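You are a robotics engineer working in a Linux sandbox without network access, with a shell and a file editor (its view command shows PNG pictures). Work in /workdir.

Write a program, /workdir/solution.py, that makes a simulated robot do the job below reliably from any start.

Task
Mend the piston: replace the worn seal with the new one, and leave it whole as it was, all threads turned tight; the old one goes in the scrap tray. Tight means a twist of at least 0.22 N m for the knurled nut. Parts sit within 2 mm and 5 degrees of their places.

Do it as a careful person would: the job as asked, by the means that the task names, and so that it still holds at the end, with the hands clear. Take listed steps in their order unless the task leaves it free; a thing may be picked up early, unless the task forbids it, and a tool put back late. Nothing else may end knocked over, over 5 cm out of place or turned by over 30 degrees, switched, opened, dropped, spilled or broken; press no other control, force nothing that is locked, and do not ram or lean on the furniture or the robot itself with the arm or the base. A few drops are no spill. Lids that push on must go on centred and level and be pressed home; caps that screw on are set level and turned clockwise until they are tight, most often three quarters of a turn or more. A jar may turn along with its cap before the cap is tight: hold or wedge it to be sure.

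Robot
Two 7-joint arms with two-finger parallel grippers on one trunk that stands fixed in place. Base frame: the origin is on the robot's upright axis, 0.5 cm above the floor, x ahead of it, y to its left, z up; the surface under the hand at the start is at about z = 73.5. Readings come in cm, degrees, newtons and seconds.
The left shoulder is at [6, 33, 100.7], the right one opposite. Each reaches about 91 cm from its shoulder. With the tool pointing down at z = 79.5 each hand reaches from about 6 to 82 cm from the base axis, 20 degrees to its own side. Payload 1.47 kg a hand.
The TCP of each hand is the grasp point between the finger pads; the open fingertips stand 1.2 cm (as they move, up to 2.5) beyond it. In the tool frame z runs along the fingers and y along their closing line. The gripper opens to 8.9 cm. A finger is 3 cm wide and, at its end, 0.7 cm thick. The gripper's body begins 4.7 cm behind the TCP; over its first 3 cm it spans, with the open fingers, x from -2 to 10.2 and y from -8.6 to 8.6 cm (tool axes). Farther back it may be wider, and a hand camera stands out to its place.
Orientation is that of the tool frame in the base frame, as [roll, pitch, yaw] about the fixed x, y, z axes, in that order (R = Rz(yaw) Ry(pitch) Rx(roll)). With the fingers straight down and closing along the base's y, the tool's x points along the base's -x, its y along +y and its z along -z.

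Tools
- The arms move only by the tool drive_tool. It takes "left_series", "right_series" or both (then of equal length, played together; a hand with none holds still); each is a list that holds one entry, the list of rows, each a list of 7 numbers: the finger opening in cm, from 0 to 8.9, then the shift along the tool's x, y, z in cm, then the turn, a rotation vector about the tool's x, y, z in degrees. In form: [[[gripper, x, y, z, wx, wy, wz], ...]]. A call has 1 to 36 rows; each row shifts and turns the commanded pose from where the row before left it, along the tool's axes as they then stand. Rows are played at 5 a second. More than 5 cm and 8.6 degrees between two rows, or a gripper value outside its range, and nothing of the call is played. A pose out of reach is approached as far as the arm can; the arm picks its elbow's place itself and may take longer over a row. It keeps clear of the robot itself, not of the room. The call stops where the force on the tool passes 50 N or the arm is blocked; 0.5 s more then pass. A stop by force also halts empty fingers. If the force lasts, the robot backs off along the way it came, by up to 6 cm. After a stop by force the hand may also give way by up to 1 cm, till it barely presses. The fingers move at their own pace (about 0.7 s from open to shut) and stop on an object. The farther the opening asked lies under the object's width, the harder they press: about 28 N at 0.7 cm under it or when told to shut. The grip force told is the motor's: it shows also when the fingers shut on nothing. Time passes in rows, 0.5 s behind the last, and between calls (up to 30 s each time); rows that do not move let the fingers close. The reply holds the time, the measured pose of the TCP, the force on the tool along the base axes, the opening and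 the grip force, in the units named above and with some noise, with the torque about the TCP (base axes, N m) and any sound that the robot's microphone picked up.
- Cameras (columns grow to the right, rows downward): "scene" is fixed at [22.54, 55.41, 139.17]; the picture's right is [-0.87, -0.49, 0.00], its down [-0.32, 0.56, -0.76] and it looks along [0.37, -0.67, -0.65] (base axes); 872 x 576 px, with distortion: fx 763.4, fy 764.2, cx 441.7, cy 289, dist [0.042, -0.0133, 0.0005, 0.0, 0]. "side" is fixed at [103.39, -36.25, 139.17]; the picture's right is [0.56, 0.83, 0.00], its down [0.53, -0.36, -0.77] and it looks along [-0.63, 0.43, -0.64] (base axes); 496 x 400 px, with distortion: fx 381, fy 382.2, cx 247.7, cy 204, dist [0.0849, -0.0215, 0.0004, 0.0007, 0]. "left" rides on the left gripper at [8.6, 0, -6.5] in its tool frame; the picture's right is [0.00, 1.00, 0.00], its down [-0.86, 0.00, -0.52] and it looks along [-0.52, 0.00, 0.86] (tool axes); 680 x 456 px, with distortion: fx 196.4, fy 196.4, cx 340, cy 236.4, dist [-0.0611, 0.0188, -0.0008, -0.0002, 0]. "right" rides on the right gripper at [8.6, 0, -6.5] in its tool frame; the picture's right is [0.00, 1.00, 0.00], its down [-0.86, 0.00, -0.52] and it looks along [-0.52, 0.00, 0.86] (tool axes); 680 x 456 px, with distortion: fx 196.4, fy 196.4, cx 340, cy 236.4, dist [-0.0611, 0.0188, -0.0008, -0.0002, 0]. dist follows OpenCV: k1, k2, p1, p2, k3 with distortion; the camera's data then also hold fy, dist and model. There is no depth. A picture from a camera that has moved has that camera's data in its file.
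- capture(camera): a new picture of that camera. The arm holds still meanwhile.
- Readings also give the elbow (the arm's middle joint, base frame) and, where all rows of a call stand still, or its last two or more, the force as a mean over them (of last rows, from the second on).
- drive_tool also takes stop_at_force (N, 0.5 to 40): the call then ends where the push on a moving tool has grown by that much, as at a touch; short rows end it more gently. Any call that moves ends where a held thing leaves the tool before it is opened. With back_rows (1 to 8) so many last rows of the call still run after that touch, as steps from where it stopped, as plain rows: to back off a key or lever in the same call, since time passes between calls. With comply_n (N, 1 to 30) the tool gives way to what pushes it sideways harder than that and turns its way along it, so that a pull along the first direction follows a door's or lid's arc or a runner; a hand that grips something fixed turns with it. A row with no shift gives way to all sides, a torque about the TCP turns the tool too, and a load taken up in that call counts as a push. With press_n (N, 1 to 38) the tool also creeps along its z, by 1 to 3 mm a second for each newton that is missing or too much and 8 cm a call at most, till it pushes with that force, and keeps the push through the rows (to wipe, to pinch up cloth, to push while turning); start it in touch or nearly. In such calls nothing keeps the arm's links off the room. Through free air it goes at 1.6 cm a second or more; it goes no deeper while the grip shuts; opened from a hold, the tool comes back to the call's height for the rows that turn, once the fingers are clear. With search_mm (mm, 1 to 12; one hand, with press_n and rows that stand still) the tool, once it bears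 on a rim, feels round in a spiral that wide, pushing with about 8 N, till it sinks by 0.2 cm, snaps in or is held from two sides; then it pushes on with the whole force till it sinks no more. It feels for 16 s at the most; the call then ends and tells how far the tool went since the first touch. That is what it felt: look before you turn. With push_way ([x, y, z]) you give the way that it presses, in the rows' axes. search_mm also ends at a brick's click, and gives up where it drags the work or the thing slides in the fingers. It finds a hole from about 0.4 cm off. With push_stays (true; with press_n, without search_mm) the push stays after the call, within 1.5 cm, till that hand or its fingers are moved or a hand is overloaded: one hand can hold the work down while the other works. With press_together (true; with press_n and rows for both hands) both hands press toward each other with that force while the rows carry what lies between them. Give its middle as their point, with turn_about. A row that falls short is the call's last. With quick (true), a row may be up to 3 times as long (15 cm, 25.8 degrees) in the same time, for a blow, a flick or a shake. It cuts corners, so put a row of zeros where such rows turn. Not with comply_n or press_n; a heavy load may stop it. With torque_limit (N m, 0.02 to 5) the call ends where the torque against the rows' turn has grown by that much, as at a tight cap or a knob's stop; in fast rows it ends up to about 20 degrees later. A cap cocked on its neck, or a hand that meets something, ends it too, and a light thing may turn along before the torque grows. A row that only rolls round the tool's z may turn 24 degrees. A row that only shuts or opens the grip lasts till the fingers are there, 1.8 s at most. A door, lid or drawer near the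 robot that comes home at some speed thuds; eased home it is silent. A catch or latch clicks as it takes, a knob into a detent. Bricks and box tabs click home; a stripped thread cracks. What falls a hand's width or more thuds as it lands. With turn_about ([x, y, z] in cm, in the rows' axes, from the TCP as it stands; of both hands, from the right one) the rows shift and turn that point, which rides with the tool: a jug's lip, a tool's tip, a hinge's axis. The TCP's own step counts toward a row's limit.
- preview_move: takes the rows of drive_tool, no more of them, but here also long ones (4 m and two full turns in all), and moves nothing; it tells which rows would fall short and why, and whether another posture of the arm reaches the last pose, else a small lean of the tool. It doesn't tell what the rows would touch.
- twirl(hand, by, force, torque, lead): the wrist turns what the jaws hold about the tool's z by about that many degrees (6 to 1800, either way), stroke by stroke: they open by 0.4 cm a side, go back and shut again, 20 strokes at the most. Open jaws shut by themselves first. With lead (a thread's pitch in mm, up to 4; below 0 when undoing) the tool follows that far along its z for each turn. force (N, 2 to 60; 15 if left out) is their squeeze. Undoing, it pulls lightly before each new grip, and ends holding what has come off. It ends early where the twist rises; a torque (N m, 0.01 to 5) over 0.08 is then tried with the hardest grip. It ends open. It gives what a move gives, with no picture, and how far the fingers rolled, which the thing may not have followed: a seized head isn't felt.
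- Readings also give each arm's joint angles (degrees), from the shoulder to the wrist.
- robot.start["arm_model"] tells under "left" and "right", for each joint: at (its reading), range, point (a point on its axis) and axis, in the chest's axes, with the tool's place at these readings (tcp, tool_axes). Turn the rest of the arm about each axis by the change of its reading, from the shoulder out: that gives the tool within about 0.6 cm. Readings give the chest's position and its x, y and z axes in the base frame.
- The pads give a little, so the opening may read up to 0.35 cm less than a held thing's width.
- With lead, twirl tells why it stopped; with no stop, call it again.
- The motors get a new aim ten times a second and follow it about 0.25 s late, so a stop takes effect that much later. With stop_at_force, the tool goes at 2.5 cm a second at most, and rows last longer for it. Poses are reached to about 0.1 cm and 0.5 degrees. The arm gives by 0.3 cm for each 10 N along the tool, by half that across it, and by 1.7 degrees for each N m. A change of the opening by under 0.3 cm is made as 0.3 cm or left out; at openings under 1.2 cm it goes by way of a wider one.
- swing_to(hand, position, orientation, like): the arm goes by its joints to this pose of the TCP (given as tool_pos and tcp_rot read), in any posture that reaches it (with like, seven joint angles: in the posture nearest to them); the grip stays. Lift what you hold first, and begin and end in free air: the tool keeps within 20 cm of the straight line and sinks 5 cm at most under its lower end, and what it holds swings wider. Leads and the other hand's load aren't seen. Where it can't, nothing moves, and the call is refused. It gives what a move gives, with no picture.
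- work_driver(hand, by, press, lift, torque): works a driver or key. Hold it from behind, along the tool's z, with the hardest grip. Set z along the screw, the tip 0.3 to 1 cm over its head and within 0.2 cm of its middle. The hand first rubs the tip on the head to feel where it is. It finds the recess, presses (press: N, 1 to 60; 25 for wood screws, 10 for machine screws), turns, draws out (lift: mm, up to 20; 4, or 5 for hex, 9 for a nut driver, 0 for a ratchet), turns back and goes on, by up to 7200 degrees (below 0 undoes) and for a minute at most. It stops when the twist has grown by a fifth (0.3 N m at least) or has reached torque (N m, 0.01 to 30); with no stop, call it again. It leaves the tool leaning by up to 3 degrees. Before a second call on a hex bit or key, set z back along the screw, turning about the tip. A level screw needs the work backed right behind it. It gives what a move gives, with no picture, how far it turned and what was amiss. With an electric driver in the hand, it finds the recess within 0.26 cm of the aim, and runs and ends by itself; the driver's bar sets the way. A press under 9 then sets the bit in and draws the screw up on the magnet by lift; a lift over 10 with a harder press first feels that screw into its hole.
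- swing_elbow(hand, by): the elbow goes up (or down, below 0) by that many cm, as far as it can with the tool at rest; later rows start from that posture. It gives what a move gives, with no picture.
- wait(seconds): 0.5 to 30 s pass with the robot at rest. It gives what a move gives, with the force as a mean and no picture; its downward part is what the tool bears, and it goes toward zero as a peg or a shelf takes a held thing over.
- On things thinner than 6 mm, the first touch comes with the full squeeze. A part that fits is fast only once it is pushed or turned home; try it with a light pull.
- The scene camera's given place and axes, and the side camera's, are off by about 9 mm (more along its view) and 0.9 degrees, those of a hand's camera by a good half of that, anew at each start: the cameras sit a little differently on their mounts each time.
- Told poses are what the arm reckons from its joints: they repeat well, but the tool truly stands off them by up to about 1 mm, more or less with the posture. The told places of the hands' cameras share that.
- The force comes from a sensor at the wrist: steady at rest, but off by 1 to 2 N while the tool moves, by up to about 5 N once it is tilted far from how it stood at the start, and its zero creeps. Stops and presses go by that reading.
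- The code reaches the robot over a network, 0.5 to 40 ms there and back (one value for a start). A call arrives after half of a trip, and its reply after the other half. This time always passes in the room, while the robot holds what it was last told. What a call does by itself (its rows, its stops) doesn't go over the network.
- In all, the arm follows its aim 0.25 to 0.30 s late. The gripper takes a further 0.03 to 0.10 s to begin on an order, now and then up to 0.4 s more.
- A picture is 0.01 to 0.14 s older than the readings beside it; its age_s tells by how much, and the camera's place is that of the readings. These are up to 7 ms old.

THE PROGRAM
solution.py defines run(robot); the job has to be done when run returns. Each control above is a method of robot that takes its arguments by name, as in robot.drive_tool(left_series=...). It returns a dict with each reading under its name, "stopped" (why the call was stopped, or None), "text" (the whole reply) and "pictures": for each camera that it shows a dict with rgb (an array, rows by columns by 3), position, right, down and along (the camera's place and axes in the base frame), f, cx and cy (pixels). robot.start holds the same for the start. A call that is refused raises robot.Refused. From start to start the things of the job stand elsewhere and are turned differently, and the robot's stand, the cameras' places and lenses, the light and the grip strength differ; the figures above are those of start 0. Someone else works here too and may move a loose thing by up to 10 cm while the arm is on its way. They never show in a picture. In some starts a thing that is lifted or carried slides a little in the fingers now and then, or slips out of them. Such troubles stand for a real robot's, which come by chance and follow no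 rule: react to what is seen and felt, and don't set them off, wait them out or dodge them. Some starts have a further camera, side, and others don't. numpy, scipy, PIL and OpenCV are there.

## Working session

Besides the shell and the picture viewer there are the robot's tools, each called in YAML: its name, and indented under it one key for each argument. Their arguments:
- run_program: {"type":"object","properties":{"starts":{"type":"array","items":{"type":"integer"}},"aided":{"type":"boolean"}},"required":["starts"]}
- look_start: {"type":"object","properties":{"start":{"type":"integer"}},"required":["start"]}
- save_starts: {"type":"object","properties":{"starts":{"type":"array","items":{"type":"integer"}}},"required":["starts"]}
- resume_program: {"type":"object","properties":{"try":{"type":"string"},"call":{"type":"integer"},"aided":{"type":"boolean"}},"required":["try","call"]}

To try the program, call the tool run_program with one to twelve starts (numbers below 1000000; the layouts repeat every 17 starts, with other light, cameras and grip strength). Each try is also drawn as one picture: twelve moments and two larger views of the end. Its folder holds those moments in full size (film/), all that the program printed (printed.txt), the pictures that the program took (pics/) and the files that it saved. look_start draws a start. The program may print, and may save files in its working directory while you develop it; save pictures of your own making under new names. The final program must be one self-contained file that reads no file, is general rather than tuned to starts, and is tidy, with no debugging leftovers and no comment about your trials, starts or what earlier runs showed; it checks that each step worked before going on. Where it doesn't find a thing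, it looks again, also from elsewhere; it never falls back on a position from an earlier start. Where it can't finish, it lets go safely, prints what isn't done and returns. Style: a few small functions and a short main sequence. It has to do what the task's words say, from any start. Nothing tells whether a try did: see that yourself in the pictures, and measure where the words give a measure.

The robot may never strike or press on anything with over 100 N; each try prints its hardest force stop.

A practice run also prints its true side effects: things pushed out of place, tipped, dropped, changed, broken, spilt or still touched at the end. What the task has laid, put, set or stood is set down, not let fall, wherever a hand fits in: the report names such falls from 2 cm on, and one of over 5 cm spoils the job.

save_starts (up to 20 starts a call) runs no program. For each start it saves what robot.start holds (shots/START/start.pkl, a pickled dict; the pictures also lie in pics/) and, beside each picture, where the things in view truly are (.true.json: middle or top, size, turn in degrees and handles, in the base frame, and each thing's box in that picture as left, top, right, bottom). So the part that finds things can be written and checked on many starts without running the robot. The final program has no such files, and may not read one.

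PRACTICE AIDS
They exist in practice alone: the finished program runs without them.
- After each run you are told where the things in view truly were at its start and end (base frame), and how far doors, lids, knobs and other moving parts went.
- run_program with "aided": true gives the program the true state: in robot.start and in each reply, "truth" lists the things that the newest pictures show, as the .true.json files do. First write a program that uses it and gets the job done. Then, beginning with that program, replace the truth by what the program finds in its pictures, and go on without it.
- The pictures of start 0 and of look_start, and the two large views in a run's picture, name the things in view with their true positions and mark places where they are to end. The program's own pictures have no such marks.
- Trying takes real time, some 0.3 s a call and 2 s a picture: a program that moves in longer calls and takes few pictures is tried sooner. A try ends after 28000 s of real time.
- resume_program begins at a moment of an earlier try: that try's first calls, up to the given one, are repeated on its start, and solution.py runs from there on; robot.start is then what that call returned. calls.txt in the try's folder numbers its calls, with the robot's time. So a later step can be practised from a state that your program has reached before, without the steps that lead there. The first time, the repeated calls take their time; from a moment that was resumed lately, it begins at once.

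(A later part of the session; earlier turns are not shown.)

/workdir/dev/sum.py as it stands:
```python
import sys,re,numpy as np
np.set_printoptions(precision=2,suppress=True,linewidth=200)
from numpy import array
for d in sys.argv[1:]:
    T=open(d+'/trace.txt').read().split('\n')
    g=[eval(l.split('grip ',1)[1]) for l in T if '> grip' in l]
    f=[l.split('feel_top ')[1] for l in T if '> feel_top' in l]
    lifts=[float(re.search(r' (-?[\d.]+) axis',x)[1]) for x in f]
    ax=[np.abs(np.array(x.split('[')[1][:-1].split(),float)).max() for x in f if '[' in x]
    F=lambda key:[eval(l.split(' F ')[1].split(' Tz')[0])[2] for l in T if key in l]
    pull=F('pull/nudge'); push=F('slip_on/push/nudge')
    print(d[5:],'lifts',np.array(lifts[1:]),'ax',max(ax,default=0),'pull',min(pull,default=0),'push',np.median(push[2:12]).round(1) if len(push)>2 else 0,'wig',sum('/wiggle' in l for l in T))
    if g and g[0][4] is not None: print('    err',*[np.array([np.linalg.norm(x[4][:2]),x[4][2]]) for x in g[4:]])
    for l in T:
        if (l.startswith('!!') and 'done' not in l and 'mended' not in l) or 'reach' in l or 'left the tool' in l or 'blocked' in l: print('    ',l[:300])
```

run_program:
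  starts: [1003,1008,1013,1018]

```text
start 1003: the program ran to its end; ended at 662 s after 250 calls; force stops 0; side effects: none; picture: runs/021_start1003/film.png
truly, at the start (base frame, cm): filler piston middle [55.8, 4.9, 79.6], turned -83.0 degrees; seal middle [58.2, -18.9, 74.7], turned -94.0 degrees; guide ring middle [55.8, 4.9, 83.3], turned -83.0 degrees; end plate middle [55.8, 4.9, 84.4], turned -83.0 degrees; knurled nut middle [55.8, 4.9, 85.8], turned -83.0 degrees; worn seal middle [55.8, 4.9, 82.1], turned -83.0 degrees; scrap tray top [54.3, 19.8, 74.1], turned -83.0 degrees; service tray middle [58.2, -18.9, 74.3], turned -94.0 degrees; scrap tray middle [54.3, 19.8, 75.2], turned -83.0 degrees
truly, at the end (base frame, cm): filler piston middle [55.8, 4.9, 79.6], turned -83.0 degrees; seal middle [55.8, 4.9, 82.1], turned -73.0 degrees; guide ring middle [55.8, 4.9, 83.3], turned -85.0 degrees; end plate middle [55.8, 4.9, 84.4], turned -86.0 degrees; knurled nut middle [55.8, 4.9, 85.8], turned -111.0 degrees; worn seal middle [54.3, 19.5, 74.7], turned -69.0 degrees; scrap tray top [54.3, 19.8, 74.1], turned -83.0 degrees; scrap tray middle [54.3, 19.8, 75.2], turned -83.0 degrees; service tray middle [58.2, -18.9, 74.3], turned -94.0 degrees
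The nut took a twist of 0.35 N m.
The piston is mended.

start 1008: the program ran to its end; ended at 662 s after 241 calls; force stops 0; side effects: none; picture: runs/021_start1008/film.png
truly, at the start (base frame, cm): filler piston middle [57.4, -19.7, 79.0], turned -71.0 degrees; seal middle [43.5, -41.4, 74.1], turned -107.0 degrees; guide ring middle [57.4, -19.7, 82.7], turned -71.0 degrees; end plate middle [57.4, -19.7, 83.8], turned -71.0 degrees; knurled nut middle [57.4, -19.7, 85.1], turned -71.0 degrees; worn seal middle [57.4, -19.7, 81.5], turned -71.0 degrees; scrap tray top [57.0, 2.3, 73.5], turned -107.0 degrees; scrap tray middle [57.0, 2.3, 74.6], turned -107.0 degrees; service tray middle [43.5, -41.4, 73.7], turned -107.0 degrees
truly, at the end (base frame, cm): filler piston middle [57.4, -19.7, 79.0], turned -71.0 degrees; seal middle [57.4, -19.7, 81.5], turned -81.0 degrees; guide ring middle [57.4, -19.7, 82.6], turned -72.0 degrees; end plate middle [57.3, -19.6, 83.7], turned -72.0 degrees; knurled nut middle [57.4, -19.7, 85.1], turned -109.0 degrees; worn seal middle [57.0, 2.3, 74.1], turned -51.0 degrees; scrap tray top [57.1, 2.3, 73.5], turned -107.0 degrees; service tray middle [43.5, -41.4, 73.7], turned -107.0 degrees
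Trouble: the knurled nut is not where it was seen.
The nut took a twist of 0.39 N m.
The piston is mended.

start 1013: the program ran to its end; ended at 660 s after 245 calls; force stops 0; side effects: none; picture: runs/021_start1013/film.png
truly, at the start (base frame, cm): filler piston middle [45.2, -0.6, 79.1], turned -71.0 degrees; seal middle [47.3, -25.2, 74.1], turned -88.0 degrees; guide ring middle [45.2, -0.6, 82.7], turned -71.0 degrees; end plate middle [45.2, -0.6, 83.8], turned -71.0 degrees; knurled nut middle [45.2, -0.6, 85.2], turned -71.0 degrees; worn seal middle [45.2, -0.6, 81.5], turned -71.0 degrees; scrap tray top [57.6, 17.2, 73.5], turned -87.0 degrees; service tray middle [47.3, -25.2, 73.7], turned -88.0 degrees; scrap tray middle [57.6, 17.2, 74.6], turned -87.0 degrees
truly, at the end (base frame, cm): filler piston middle [45.2, -0.6, 79.1], turned -71.0 degrees; seal middle [45.3, -0.6, 81.5], turned -65.0 degrees; guide ring middle [45.2, -0.7, 82.7], turned -72.0 degrees; end plate middle [45.2, -0.7, 83.8], turned -73.0 degrees; knurled nut middle [45.2, -0.6, 85.2], turned -110.0 degrees; worn seal middle [57.5, 16.9, 74.1], turned -56.0 degrees; scrap tray top [57.6, 17.2, 73.5], turned -87.0 degrees; service tray middle [47.3, -25.2, 73.7], turned -88.0 degrees; scrap tray middle [57.6, 17.2, 74.6], turned -87.0 degrees
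The nut took a twist of 0.41 N m.
The piston is mended.

start 1018: the program ran to its end; ended at 675 s after 242 calls; force stops 0; side effects: none; picture: runs/021_start1018/film.png
truly, at the start (base frame, cm): filler piston middle [43.8, 17.9, 80.3], turned -75.0 degrees; seal middle [48.3, -6.7, 75.3], turned -105.0 degrees; guide ring middle [43.8, 17.9, 83.9], turned -75.0 degrees; end plate middle [43.8, 17.9, 85.0], turned -75.0 degrees; knurled nut middle [43.8, 17.9, 86.4], turned -75.0 degrees; worn seal middle [43.8, 17.9, 82.7], turned -75.0 degrees; scrap tray top [47.2, 33.9, 74.7], turned -80.0 degrees; scrap tray middle [47.2, 33.9, 75.8], turned -80.0 degrees; service tray middle [48.3, -6.7, 74.9], turned -105.0 degrees
truly, at the end (base frame, cm): filler piston middle [43.8, 17.9, 80.3], turned -75.0 degrees; seal middle [43.9, 17.9, 82.7], turned -93.0 degrees; guide ring middle [43.8, 17.9, 83.9], turned -74.0 degrees; end plate middle [43.9, 17.9, 85.0], turned -75.0 degrees; knurled nut middle [43.8, 17.9, 86.4], turned 77.0 degrees; worn seal middle [47.0, 33.7, 75.3], turned -22.0 degrees; scrap tray top [47.2, 33.9, 74.7], turned -80.0 degrees; scrap tray middle [47.2, 33.9, 75.8], turned -80.0 degrees; service tray middle [48.3, -6.7, 74.9], turned -105.0 degrees
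Trouble: the guide ring is not where it was seen.
The nut took a twist of 0.37 N m.
The piston is mended.
```

```bash
cd /workdir && cp solution.py old/solution_v3.py && cat dev/vision.py dev/motion.py dev/dbg.py > solution.py
```

```text
(no output)
```

View /workdir/runs/021_start1018/film.png

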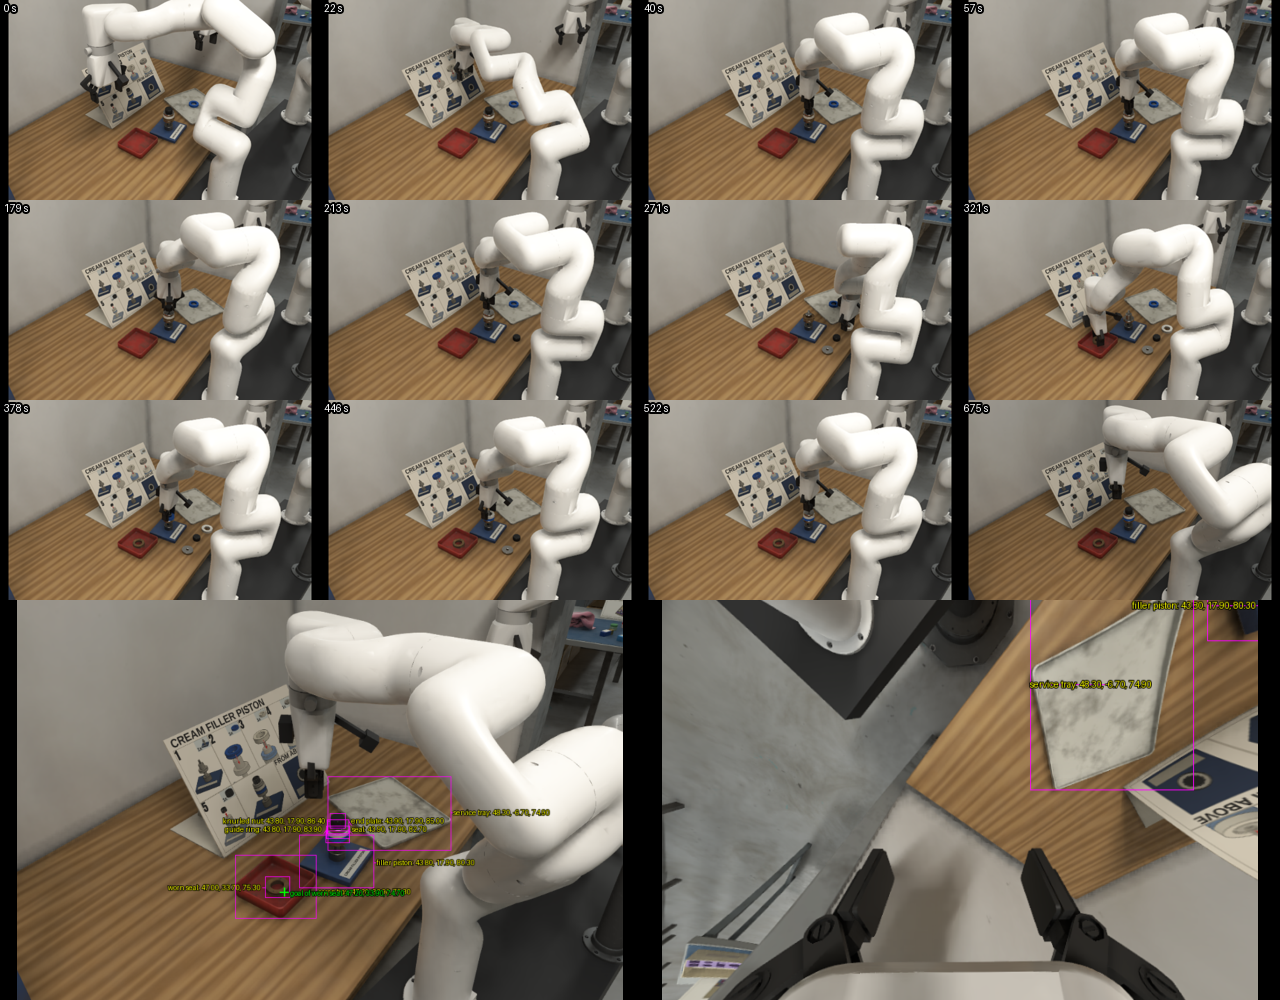

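run_program:
  starts: [103,104,106,108,109,110,111,113,114,115,116,118]
  aided: true

```text
start 103: the program ran to its end; ended at 760 s after 299 calls; force stops 0; side effects: none; picture: runs/022_start103/film.png
truly, at the start (base frame, cm): filler piston middle [43.0, 1.4, 80.2], turned -113.0 degrees; seal middle [42.4, -24.6, 75.2], turned -107.0 degrees; guide ring middle [43.0, 1.4, 83.8], turned -113.0 degrees; end plate middle [43.0, 1.4, 84.9], turned -113.0 degrees; knurled nut middle [43.0, 1.4, 86.3], turned -113.0 degrees; worn seal middle [43.0, 1.4, 82.6], turned -113.0 degrees; scrap tray top [45.9, 21.1, 74.6], turned -83.0 degrees; scrap tray middle [45.9, 21.1, 75.7], turned -83.0 degrees; service tray middle [42.4, -24.6, 74.8], turned -107.0 degrees; piston leaflet middle [75.7, -7.2, 87.5], turned -105.0 degrees
truly, at the end (base frame, cm): filler piston middle [42.9, 1.5, 80.2], turned -113.0 degrees; seal middle [42.9, 1.6, 82.6], turned -67.0 degrees; guide ring middle [42.9, 1.6, 83.8], turned -114.0 degrees; end plate middle [42.9, 1.6, 84.9], turned -114.0 degrees; knurled nut middle [42.9, 1.5, 86.3], turned -160.0 degrees; worn seal middle [46.2, 21.2, 75.2], turned -95.0 degrees; scrap tray top [45.9, 21.1, 74.6], turned -83.0 degrees; service tray middle [42.4, -24.6, 74.8], turned -107.0 degrees; scrap tray middle [45.9, 21.1, 75.7], turned -83.0 degrees
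Trouble: the worn seal does not come off.
Trouble: the new seal is not in the fingers.
The nut took a twist of 0.38 N m.
The piston is mended.

start 104: the program ran to its end; ended at 668 s after 243 calls; force stops 0; side effects: none; picture: runs/022_start104/film.png
truly, at the start (base frame, cm): filler piston middle [60.6, 11.7, 79.3], turned -61.0 degrees; seal middle [47.1, -15.3, 74.4], turned -85.0 degrees; guide ring middle [60.6, 11.7, 83.0], turned -61.0 degrees; end plate middle [60.6, 11.7, 84.1], turned -61.0 degrees; knurled nut middle [60.6, 11.7, 85.4], turned -61.0 degrees; worn seal middle [60.6, 11.7, 81.8], turned -61.0 degrees; scrap tray top [50.4, 31.2, 73.8], turned -70.0 degrees; service tray middle [47.1, -15.3, 74.0], turned -85.0 degrees; scrap tray middle [50.4, 31.2, 74.9], turned -70.0 degrees
truly, at the end (base frame, cm): filler piston middle [60.6, 11.8, 79.3], turned -61.0 degrees; seal middle [60.7, 11.8, 81.8], turned -72.0 degrees; guide ring middle [60.6, 11.7, 82.9], turned -57.0 degrees; end plate middle [60.6, 11.8, 84.0], turned -61.0 degrees; knurled nut middle [60.6, 11.8, 85.4], turned 75.0 degrees; worn seal middle [50.3, 31.1, 74.4], turned -42.0 degrees; scrap tray top [50.4, 31.2, 73.8], turned -70.0 degrees; scrap tray middle [50.4, 31.2, 74.9], turned -70.0 degrees; service tray middle [47.1, -15.3, 74.0], turned -85.0 degrees
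Trouble: the guide ring is not where it was seen.
The nut took a twist of 0.35 N m.
The piston is mended.

start 106: the program ran to its end; ended at 717 s after 265 calls; force stops 0; side effects: none; picture: runs/022_start106/film.png
truly, at the start (base frame, cm): filler piston middle [63.0, 3.6, 80.3], turned -83.0 degrees; seal middle [54.3, -21.0, 75.4], turned -76.0 degrees; guide ring middle [63.0, 3.6, 84.0], turned -83.0 degrees; end plate middle [63.0, 3.6, 85.1], turned -83.0 degrees; knurled nut middle [63.0, 3.6, 86.5], turned -83.0 degrees; worn seal middle [63.0, 3.6, 82.8], turned -83.0 degrees; scrap tray top [49.8, 20.1, 74.8], turned -99.0 degrees; service tray middle [54.3, -21.0, 75.0], turned -76.0 degrees; scrap tray middle [49.8, 20.1, 75.9], turned -99.0 degrees
truly, at the end (base frame, cm): filler piston middle [63.0, 3.6, 80.3], turned -83.0 degrees; seal middle [63.1, 3.6, 82.8], turned -56.0 degrees; guide ring middle [63.0, 3.6, 84.0], turned -77.0 degrees; end plate middle [63.0, 3.5, 85.0], turned -84.0 degrees; knurled nut middle [63.0, 3.6, 86.4], turned -125.0 degrees; worn seal middle [49.6, 20.1, 75.4], turned -72.0 degrees; scrap tray top [49.8, 20.1, 74.8], turned -99.0 degrees; scrap tray middle [49.8, 20.1, 75.9], turned -99.0 degrees; service tray middle [54.3, -21.0, 75.0], turned -76.0 degrees
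Trouble: the guide ring is not in the fingers.
The nut took a twist of 0.42 N m.
The piston is mended.

start 108: the program ran to its end; ended at 665 s after 252 calls; force stops 0; side effects: none; picture: runs/022_start108/film.png
truly, at the start (base frame, cm): filler piston middle [60.6, 0.6, 80.6], turned -88.0 degrees; seal middle [44.8, -21.6, 75.6], turned -93.0 degrees; guide ring middle [60.6, 0.6, 84.2], turned -88.0 degrees; end plate middle [60.6, 0.6, 85.3], turned -88.0 degrees; knurled nut middle [60.6, 0.6, 86.7], turned -88.0 degrees; worn seal middle [60.6, 0.6, 83.0], turned -88.0 degrees; scrap tray top [56.7, 20.5, 75.0], turned -131.0 degrees; service tray middle [44.8, -21.6, 75.2], turned -93.0 degrees; scrap tray middle [56.7, 20.5, 76.1], turned -131.0 degrees
truly, at the end (base frame, cm): filler piston middle [60.6, 0.6, 80.6], turned -88.0 degrees; seal middle [60.7, 0.6, 83.0], turned -79.0 degrees; guide ring middle [60.6, 0.6, 84.2], turned -90.0 degrees; end plate middle [60.6, 0.6, 85.3], turned -90.0 degrees; knurled nut middle [60.6, 0.6, 86.7], turned -123.0 degrees; worn seal middle [56.4, 20.4, 75.6], turned -72.0 degrees; scrap tray top [56.7, 20.5, 75.0], turned -131.0 degrees; service tray middle [44.8, -21.6, 75.2], turned -93.0 degrees; scrap tray middle [56.7, 20.5, 76.1], turned -131.0 degrees
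The nut took a twist of 0.40 N m.
The piston is mended.

start 109: the program ran to its end; ended at 651 s after 233 calls; force stops 0; side effects: none; picture: runs/022_start109/film.png
truly, at the start (base frame, cm): filler piston middle [62.3, 10.5, 80.5], turned -81.0 degrees; seal middle [53.5, -13.4, 75.5], turned -78.0 degrees; guide ring middle [62.3, 10.5, 84.1], turned -81.0 degrees; end plate middle [62.3, 10.5, 85.2], turned -81.0 degrees; knurled nut middle [62.3, 10.5, 86.6], turned -81.0 degrees; worn seal middle [62.3, 10.5, 82.9], turned -81.0 degrees; scrap tray top [58.8, 32.2, 74.9], turned -118.0 degrees; service tray middle [53.5, -13.4, 75.1], turned -78.0 degrees; scrap tray middle [58.8, 32.2, 76.0], turned -118.0 degrees
truly, at the end (base frame, cm): filler piston middle [62.3, 10.5, 80.5], turned -81.0 degrees; seal middle [62.4, 10.5, 82.9], turned -64.0 degrees; guide ring middle [62.3, 10.5, 84.1], turned -81.0 degrees; end plate middle [62.3, 10.5, 85.2], turned -81.0 degrees; knurled nut middle [62.3, 10.5, 86.6], turned 57.0 degrees; worn seal middle [58.3, 32.0, 75.5], turned -61.0 degrees; scrap tray top [58.8, 32.2, 74.9], turned -118.0 degrees; scrap tray middle [58.8, 32.2, 76.0], turned -118.0 degrees; service tray middle [53.5, -13.5, 75.1], turned -78.0 degrees
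The nut took a twist of 0.36 N m.
The piston is mended.

start 110: the program ran to its end; ended at 662 s after 253 calls; force stops 0; side effects: none; picture: runs/022_start110/film.png
truly, at the start (base frame, cm): filler piston middle [55.8, 5.9, 79.4], turned -81.0 degrees; seal middle [58.9, -21.7, 74.4], turned -94.0 degrees; guide ring middle [55.8, 5.9, 83.0], turned -81.0 degrees; end plate middle [55.8, 5.9, 84.1], turned -81.0 degrees; knurled nut middle [55.8, 5.9, 85.5], turned -81.0 degrees; worn seal middle [55.8, 5.9, 81.8], turned -81.0 degrees; scrap tray top [56.0, 23.9, 73.8], turned -71.0 degrees; scrap tray middle [56.0, 23.9, 74.9], turned -71.0 degrees; service tray middle [58.9, -21.7, 74.0], turned -94.0 degrees
truly, at the end (base frame, cm): filler piston middle [55.8, 5.9, 79.4], turned -81.0 degrees; seal middle [55.9, 5.9, 81.8], turned -75.0 degrees; guide ring middle [55.8, 5.9, 83.0], turned -82.0 degrees; end plate middle [55.8, 5.9, 84.1], turned -81.0 degrees; knurled nut middle [55.8, 5.9, 85.5], turned -109.0 degrees; worn seal middle [56.2, 23.9, 74.4], turned -63.0 degrees; scrap tray top [56.0, 23.9, 73.8], turned -71.0 degrees; scrap tray middle [56.0, 23.9, 74.9], turned -71.0 degrees; service tray middle [58.9, -21.7, 74.0], turned -94.0 degrees
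The nut took a twist of 0.39 N m.
The piston is mended.

start 111: the program ran to its end; ended at 659 s after 246 calls; force stops 0; side effects: none; picture: runs/022_start111/film.png
truly, at the start (base frame, cm): filler piston middle [50.0, -2.0, 79.6], turned -76.0 degrees; seal middle [51.3, -28.0, 74.6], turned -84.0 degrees; guide ring middle [50.0, -2.0, 83.2], turned -76.0 degrees; end plate middle [50.0, -2.0, 84.3], turned -76.0 degrees; knurled nut middle [50.0, -2.0, 85.7], turned -76.0 degrees; worn seal middle [50.0, -2.0, 82.0], turned -76.0 degrees; scrap tray top [63.1, 12.6, 74.0], turned -101.0 degrees; service tray middle [51.3, -28.0, 74.2], turned -84.0 degrees; scrap tray middle [63.1, 12.6, 75.1], turned -101.0 degrees
truly, at the end (base frame, cm): filler piston middle [50.0, -2.0, 79.6], turned -76.0 degrees; seal middle [50.0, -2.0, 82.0], turned -54.0 degrees; guide ring middle [50.0, -2.0, 83.2], turned -75.0 degrees; end plate middle [50.0, -2.0, 84.3], turned -78.0 degrees; knurled nut middle [50.0, -2.0, 85.7], turned -122.0 degrees; worn seal middle [62.8, 12.5, 74.6], turned -62.0 degrees; scrap tray top [63.1, 12.6, 74.0], turned -101.0 degrees; service tray middle [51.3, -27.9, 74.2], turned -84.0 degrees
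The nut took a twist of 0.37 N m.
The piston is mended.

start 113: the program ran to its end; ended at 713 s after 268 calls; force stops 0; side effects: none; picture: runs/022_start113/film.png
truly, at the start (base frame, cm): filler piston middle [63.5, 4.1, 80.3], turned -104.0 degrees; seal middle [72.8, -21.1, 75.3], turned -64.0 degrees; guide ring middle [63.5, 4.1, 83.9], turned -104.0 degrees; end plate middle [63.5, 4.1, 85.0], turned -104.0 degrees; knurled nut middle [63.5, 4.1, 86.4], turned -104.0 degrees; worn seal middle [63.5, 4.1, 82.7], turned -104.0 degrees; scrap tray top [65.9, 23.4, 74.7], turned -90.0 degrees; service tray middle [72.8, -21.1, 74.9], turned -64.0 degrees
truly, at the end (base frame, cm): filler piston middle [63.5, 4.1, 80.3], turned -104.0 degrees; seal middle [63.5, 4.1, 82.7], turned -44.0 degrees; guide ring middle [63.5, 4.1, 83.9], turned -104.0 degrees; end plate middle [63.4, 4.1, 85.0], turned -104.0 degrees; knurled nut middle [63.5, 4.1, 86.4], turned 33.0 degrees; worn seal middle [65.6, 23.2, 75.3], turned -83.0 degrees; scrap tray top [65.9, 23.4, 74.7], turned -90.0 degrees; scrap tray middle [65.9, 23.4, 75.8], turned -90.0 degrees
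Trouble: the right hand does not get to [63.6  4.  90.7].
The nut took a twist of 0.44 N m.
The piston is mended.

start 114: the program ran to its end; ended at 663 s after 245 calls; force stops 0; side effects: none; picture: runs/022_start114/film.png
truly, at the start (base frame, cm): filler piston middle [62.1, 3.3, 80.2], turned -115.0 degrees; seal middle [47.8, -17.7, 75.2], turned -92.0 degrees; guide ring middle [62.1, 3.3, 83.8], turned -115.0 degrees; end plate middle [62.1, 3.3, 84.9], turned -115.0 degrees; knurled nut middle [62.1, 3.3, 86.3], turned -115.0 degrees; worn seal middle [62.1, 3.3, 82.6], turned -115.0 degrees; scrap tray top [66.8, 24.2, 74.6], turned -121.0 degrees; service tray middle [47.8, -17.7, 74.8], turned -92.0 degrees; scrap tray middle [66.8, 24.2, 75.7], turned -121.0 degrees
truly, at the end (base frame, cm): filler piston middle [62.1, 3.3, 80.2], turned -115.0 degrees; seal middle [62.1, 3.3, 82.6], turned -129.0 degrees; guide ring middle [62.1, 3.3, 83.8], turned -116.0 degrees; end plate middle [62.1, 3.3, 84.9], turned -116.0 degrees; knurled nut middle [62.1, 3.3, 86.3], turned 29.0 degrees; worn seal middle [66.5, 24.0, 75.2], turned -96.0 degrees; scrap tray top [66.8, 24.2, 74.6], turned -121.0 degrees; service tray middle [47.8, -17.8, 74.8], turned -92.0 degrees; scrap tray middle [66.8, 24.2, 75.7], turned -121.0 degrees
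Trouble: the new seal is not where it was seen.
Trouble: the new seal is not where it was seen.
The nut took a twist of 0.35 N m.
The piston is mended.

start 115: the program ran to its end; ended at 672 s after 252 calls; force stops 0; side effects: none; picture: runs/022_start115/film.png
truly, at the start (base frame, cm): filler piston middle [61.2, 6.5, 80.3], turned -79.0 degrees; seal middle [61.8, -20.7, 75.4], turned -66.0 degrees; guide ring middle [61.2, 6.5, 84.0], turned -79.0 degrees; end plate middle [61.2, 6.5, 85.1], turned -79.0 degrees; knurled nut middle [61.2, 6.5, 86.5], turned -79.0 degrees; worn seal middle [61.2, 6.5, 82.8], turned -79.0 degrees; scrap tray top [58.9, 23.1, 74.8], turned -73.0 degrees; service tray middle [61.8, -20.7, 75.0], turned -66.0 degrees; scrap tray middle [58.9, 23.1, 75.9], turned -73.0 degrees
truly, at the end (base frame, cm): filler piston middle [61.2, 6.5, 80.3], turned -79.0 degrees; seal middle [61.2, 6.5, 82.8], turned -44.0 degrees; guide ring middle [61.2, 6.5, 84.0], turned -81.0 degrees; end plate middle [61.2, 6.5, 85.1], turned -81.0 degrees; knurled nut middle [61.2, 6.5, 86.5], turned 67.0 degrees; worn seal middle [59.0, 23.2, 75.4], turned -64.0 degrees; scrap tray top [58.9, 23.1, 74.8], turned -73.0 degrees; scrap tray middle [58.9, 23.1, 75.9], turned -73.0 degrees; service tray middle [61.8, -20.7, 75.0], turned -66.0 degrees
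The nut took a twist of 0.39 N m.
The piston is mended.

start 116: the program ran to its end; ended at 666 s after 250 calls; force stops 0; side effects: none; picture: runs/022_start116/film.png
truly, at the start (base frame, cm): filler piston middle [56.3, 9.6, 80.3], turned -83.0 degrees; seal middle [52.4, -15.8, 75.3], turned -79.0 degrees; guide ring middle [56.3, 9.6, 83.9], turned -83.0 degrees; end plate middle [56.3, 9.6, 85.0], turned -83.0 degrees; knurled nut middle [56.3, 9.6, 86.4], turned -83.0 degrees; worn seal middle [56.3, 9.6, 82.7], turned -83.0 degrees; scrap tray top [53.8, 28.6, 74.7], turned -78.0 degrees; scrap tray middle [53.8, 28.6, 75.8], turned -78.0 degrees; service tray middle [52.4, -15.8, 74.9], turned -79.0 degrees
truly, at the end (base frame, cm): filler piston middle [56.3, 9.6, 80.3], turned -83.0 degrees; seal middle [56.3, 9.6, 82.7], turned -65.0 degrees; guide ring middle [56.3, 9.6, 83.9], turned -78.0 degrees; end plate middle [56.4, 9.6, 85.0], turned -95.0 degrees; knurled nut middle [56.3, 9.6, 86.4], turned 62.0 degrees; worn seal middle [53.8, 28.4, 75.3], turned -63.0 degrees; scrap tray top [53.9, 28.6, 74.7], turned -78.0 degrees; scrap tray middle [53.9, 28.6, 75.8], turned -78.0 degrees; service tray middle [52.4, -15.7, 74.9], turned -79.0 degrees
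The nut took a twist of 0.35 N m.
The piston is mended.

start 118: the program ran to its end; ended at 716 s after 267 calls; force stops 0; side effects: none; picture: runs/022_start118/film.png
truly, at the start (base frame, cm): filler piston middle [68.8, 3.8, 79.9], turned -87.0 degrees; seal middle [54.1, -21.3, 75.0], turned -86.0 degrees; guide ring middle [68.8, 3.8, 83.5], turned -87.0 degrees; end plate middle [68.8, 3.8, 84.6], turned -87.0 degrees; knurled nut middle [68.8, 3.8, 86.0], turned -87.0 degrees; worn seal middle [68.8, 3.8, 82.4], turned -87.0 degrees; scrap tray top [59.8, 21.5, 74.4], turned -89.0 degrees; scrap tray middle [59.8, 21.5, 75.5], turned -89.0 degrees; service tray middle [54.1, -21.3, 74.6], turned -86.0 degrees
truly, at the end (base frame, cm): filler piston middle [68.8, 3.8, 79.9], turned -87.0 degrees; seal middle [68.8, 3.8, 82.3], turned -58.0 degrees; guide ring middle [68.9, 3.8, 83.5], turned -92.0 degrees; end plate middle [68.9, 3.8, 84.6], turned -88.0 degrees; knurled nut middle [68.8, 3.8, 86.0], turned 60.0 degrees; worn seal middle [59.6, 21.2, 75.0], turned -74.0 degrees; scrap tray top [59.8, 21.5, 74.4], turned -89.0 degrees; service tray middle [54.1, -21.3, 74.6], turned -86.0 degrees; scrap tray middle [59.8, 21.5, 75.5], turned -89.0 degrees
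The nut took a twist of 0.39 N m.
The piston is mended.
```

```bash
cd /workdir && ls runs | tail -30 && python dev/sum.py runs/022* 2>&1 | head -80
```

```text
018_start17
018_start20
018_start4
018_start7
018_start9
019_start3
019_start6
019_start9
020_start0
020_start10
020_start11
020_start2
020_start5
020_start8
021_start1003
021_start1008
021_start1013
021_start1018
022_start103
022_start104
022_start106
022_start108
022_start109
022_start110
022_start111
022_start113
022_start114
022_start115
022_start116
022_start118
022_start103 lifts [-0.01 -0.    0.02 -0.12 -0.74  0.01  0.01  0.03 -0.02] ax 0.13 pull -14.6 push 10.1 wig 2
    err [0.09 0.21] [0.05 0.12] [0.08 0.21] [0.06 0.19] [0.13 0.11]
     !! Trouble: the worn seal does not come off.
     !! Trouble: the new seal is not in the fingers.
     !! The nut took a twist of 0.38 N m.
022_start104 lifts [ 0.02  0.01  0.03  0.05  0.01  0.01  0.02 -0.02] ax 0.15 pull -6.3 push 15.0 wig 2
    err [0.14 0.02] [0.03 0.1 ] [0.05 0.12] [ 0.16 -0.11]
     !! Trouble: the guide ring is not where it was seen.
     !! The nut took a twist of 0.35 N m.
022_start106 lifts [0.02 0.02 0.05 0.04 0.07 0.01 0.02 0.  ] ax 0.21 pull -14.1 push 15.2 wig 2
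    err [ 0.06 -0.12] [ 0.04 -0.06] [ 0.01 -0.08] [ 0.06 -0.09]
     !! Trouble: the guide ring is not in the fingers.
     !! The nut took a twist of 0.42 N m.
022_start108 lifts [-0.04  0.01 -0.   -0.03  0.05  0.03 -0.   -0.03] ax 0.04 pull -15.1 push 15.4 wig 2
    err [0.07 0.21] [0.08 0.2 ] [0.1  0.32] [0.06 0.25]
     !! The nut took a twist of 0.40 N m.
022_start109 lifts [0.03 0.03 0.04 0.03 0.03 0.05 0.04 0.01] ax 0.05 pull -15.5 push 8.6 wig 2
    err [0.05 0.04] [0.04 0.13] [0.08 0.04] [ 0.11 -0.1 ]
     !! The nut took a twist of 0.36 N m.
022_start110 lifts [ 0.02  0.04  0.04  0.22  0.05  0.04  0.02 -0.01] ax 0.15 pull -11.2 push 12.3 wig 2
    err [ 0.16 -0.07] [0.09 0.09] [0.16 0.08] [0.11 0.03]
     !! The nut took a twist of 0.39 N m.
022_start111 lifts [-0.03  0.02  0.02  0.02  0.03 -0.    0.01 -0.02] ax 0.07 pull -6.0 push 15.5 wig 2
    err [0.06 0.02] [0.05 0.14] [0.05 0.13] [ 0.03 -0.06]
     !! The nut took a twist of 0.37 N m.
022_start113 lifts [0.02 0.08 0.03 0.08 0.14 0.04 0.05 0.02] ax 0.12 pull -10.4 push 12.4 wig 2
    err [ 0.12 -0.04] [0.11 0.06] [ 0.07 -0.11] [ 0.02 -0.17]
     179 423.1 empty_hand/rise/move r [63.21, 3.8, 86.34] [179.8, -0.1, 177.4] F [0.2, 0.6, 0.0] Tz -0.01 w 3.47 gf 0.0 j7 -145.1 row 6 (right hand): the held thing left the tool; the commanded pose is now the measured one
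     !! Trouble: the right hand does not get to [63.6  4.  90.7].
     !! The nut took a twist of 0.44 N m.
022_start114 lifts [ 0.01  0.02  0.04  0.03  0.06  0.01  0.01 -0.02] ax 0.08 pull -12.6 push 11.1 wig 2
    err [0.07 0.09] [0.07 0.13] [0.09 0.03] [0.09 0.09]
     !! Trouble: the new seal is not where it was seen.
     !! Trouble: the new seal is not where it was seen.
     !! The nut took a twist of 0.35 N m.
022_start115 lifts [ 0.01  0.01  0.01  0.01  0.15  0.03  0.02 -0.02] ax 0.11 pull -13.0 push 10.6 wig 2
    err [0.09 0.02] [0.04 0.1 ] [0.02 0.19] [0.1  0.02]
     !! The nut took a twist of 0.39 N m.
022_start116 lifts [0.02 0.03 0.05 0.02 0.12 0.09 0.11 0.07] ax 0.14 pull -13.0 push 11.7 wig 3
    err [ 0.07 -0.03] [ 0.06 -0.  ] [0.02 0.08] [ 0.1  -0.08]
     !! The nut took a twist of 0.35 N m.
022_start118 lifts [0.02 0.02 0.02 0.01 0.03 0.03 0.01 0.  ] ax 0.04 pull -10.1 push 14.3 wig 2
    err [ 0.04 -0.03] [ 0.02 -0.07] [0.06 0.03] [ 0.04 -0.05] [ 0.04 -0.12]
     !! The nut took a twist of 0.39 N m.
```

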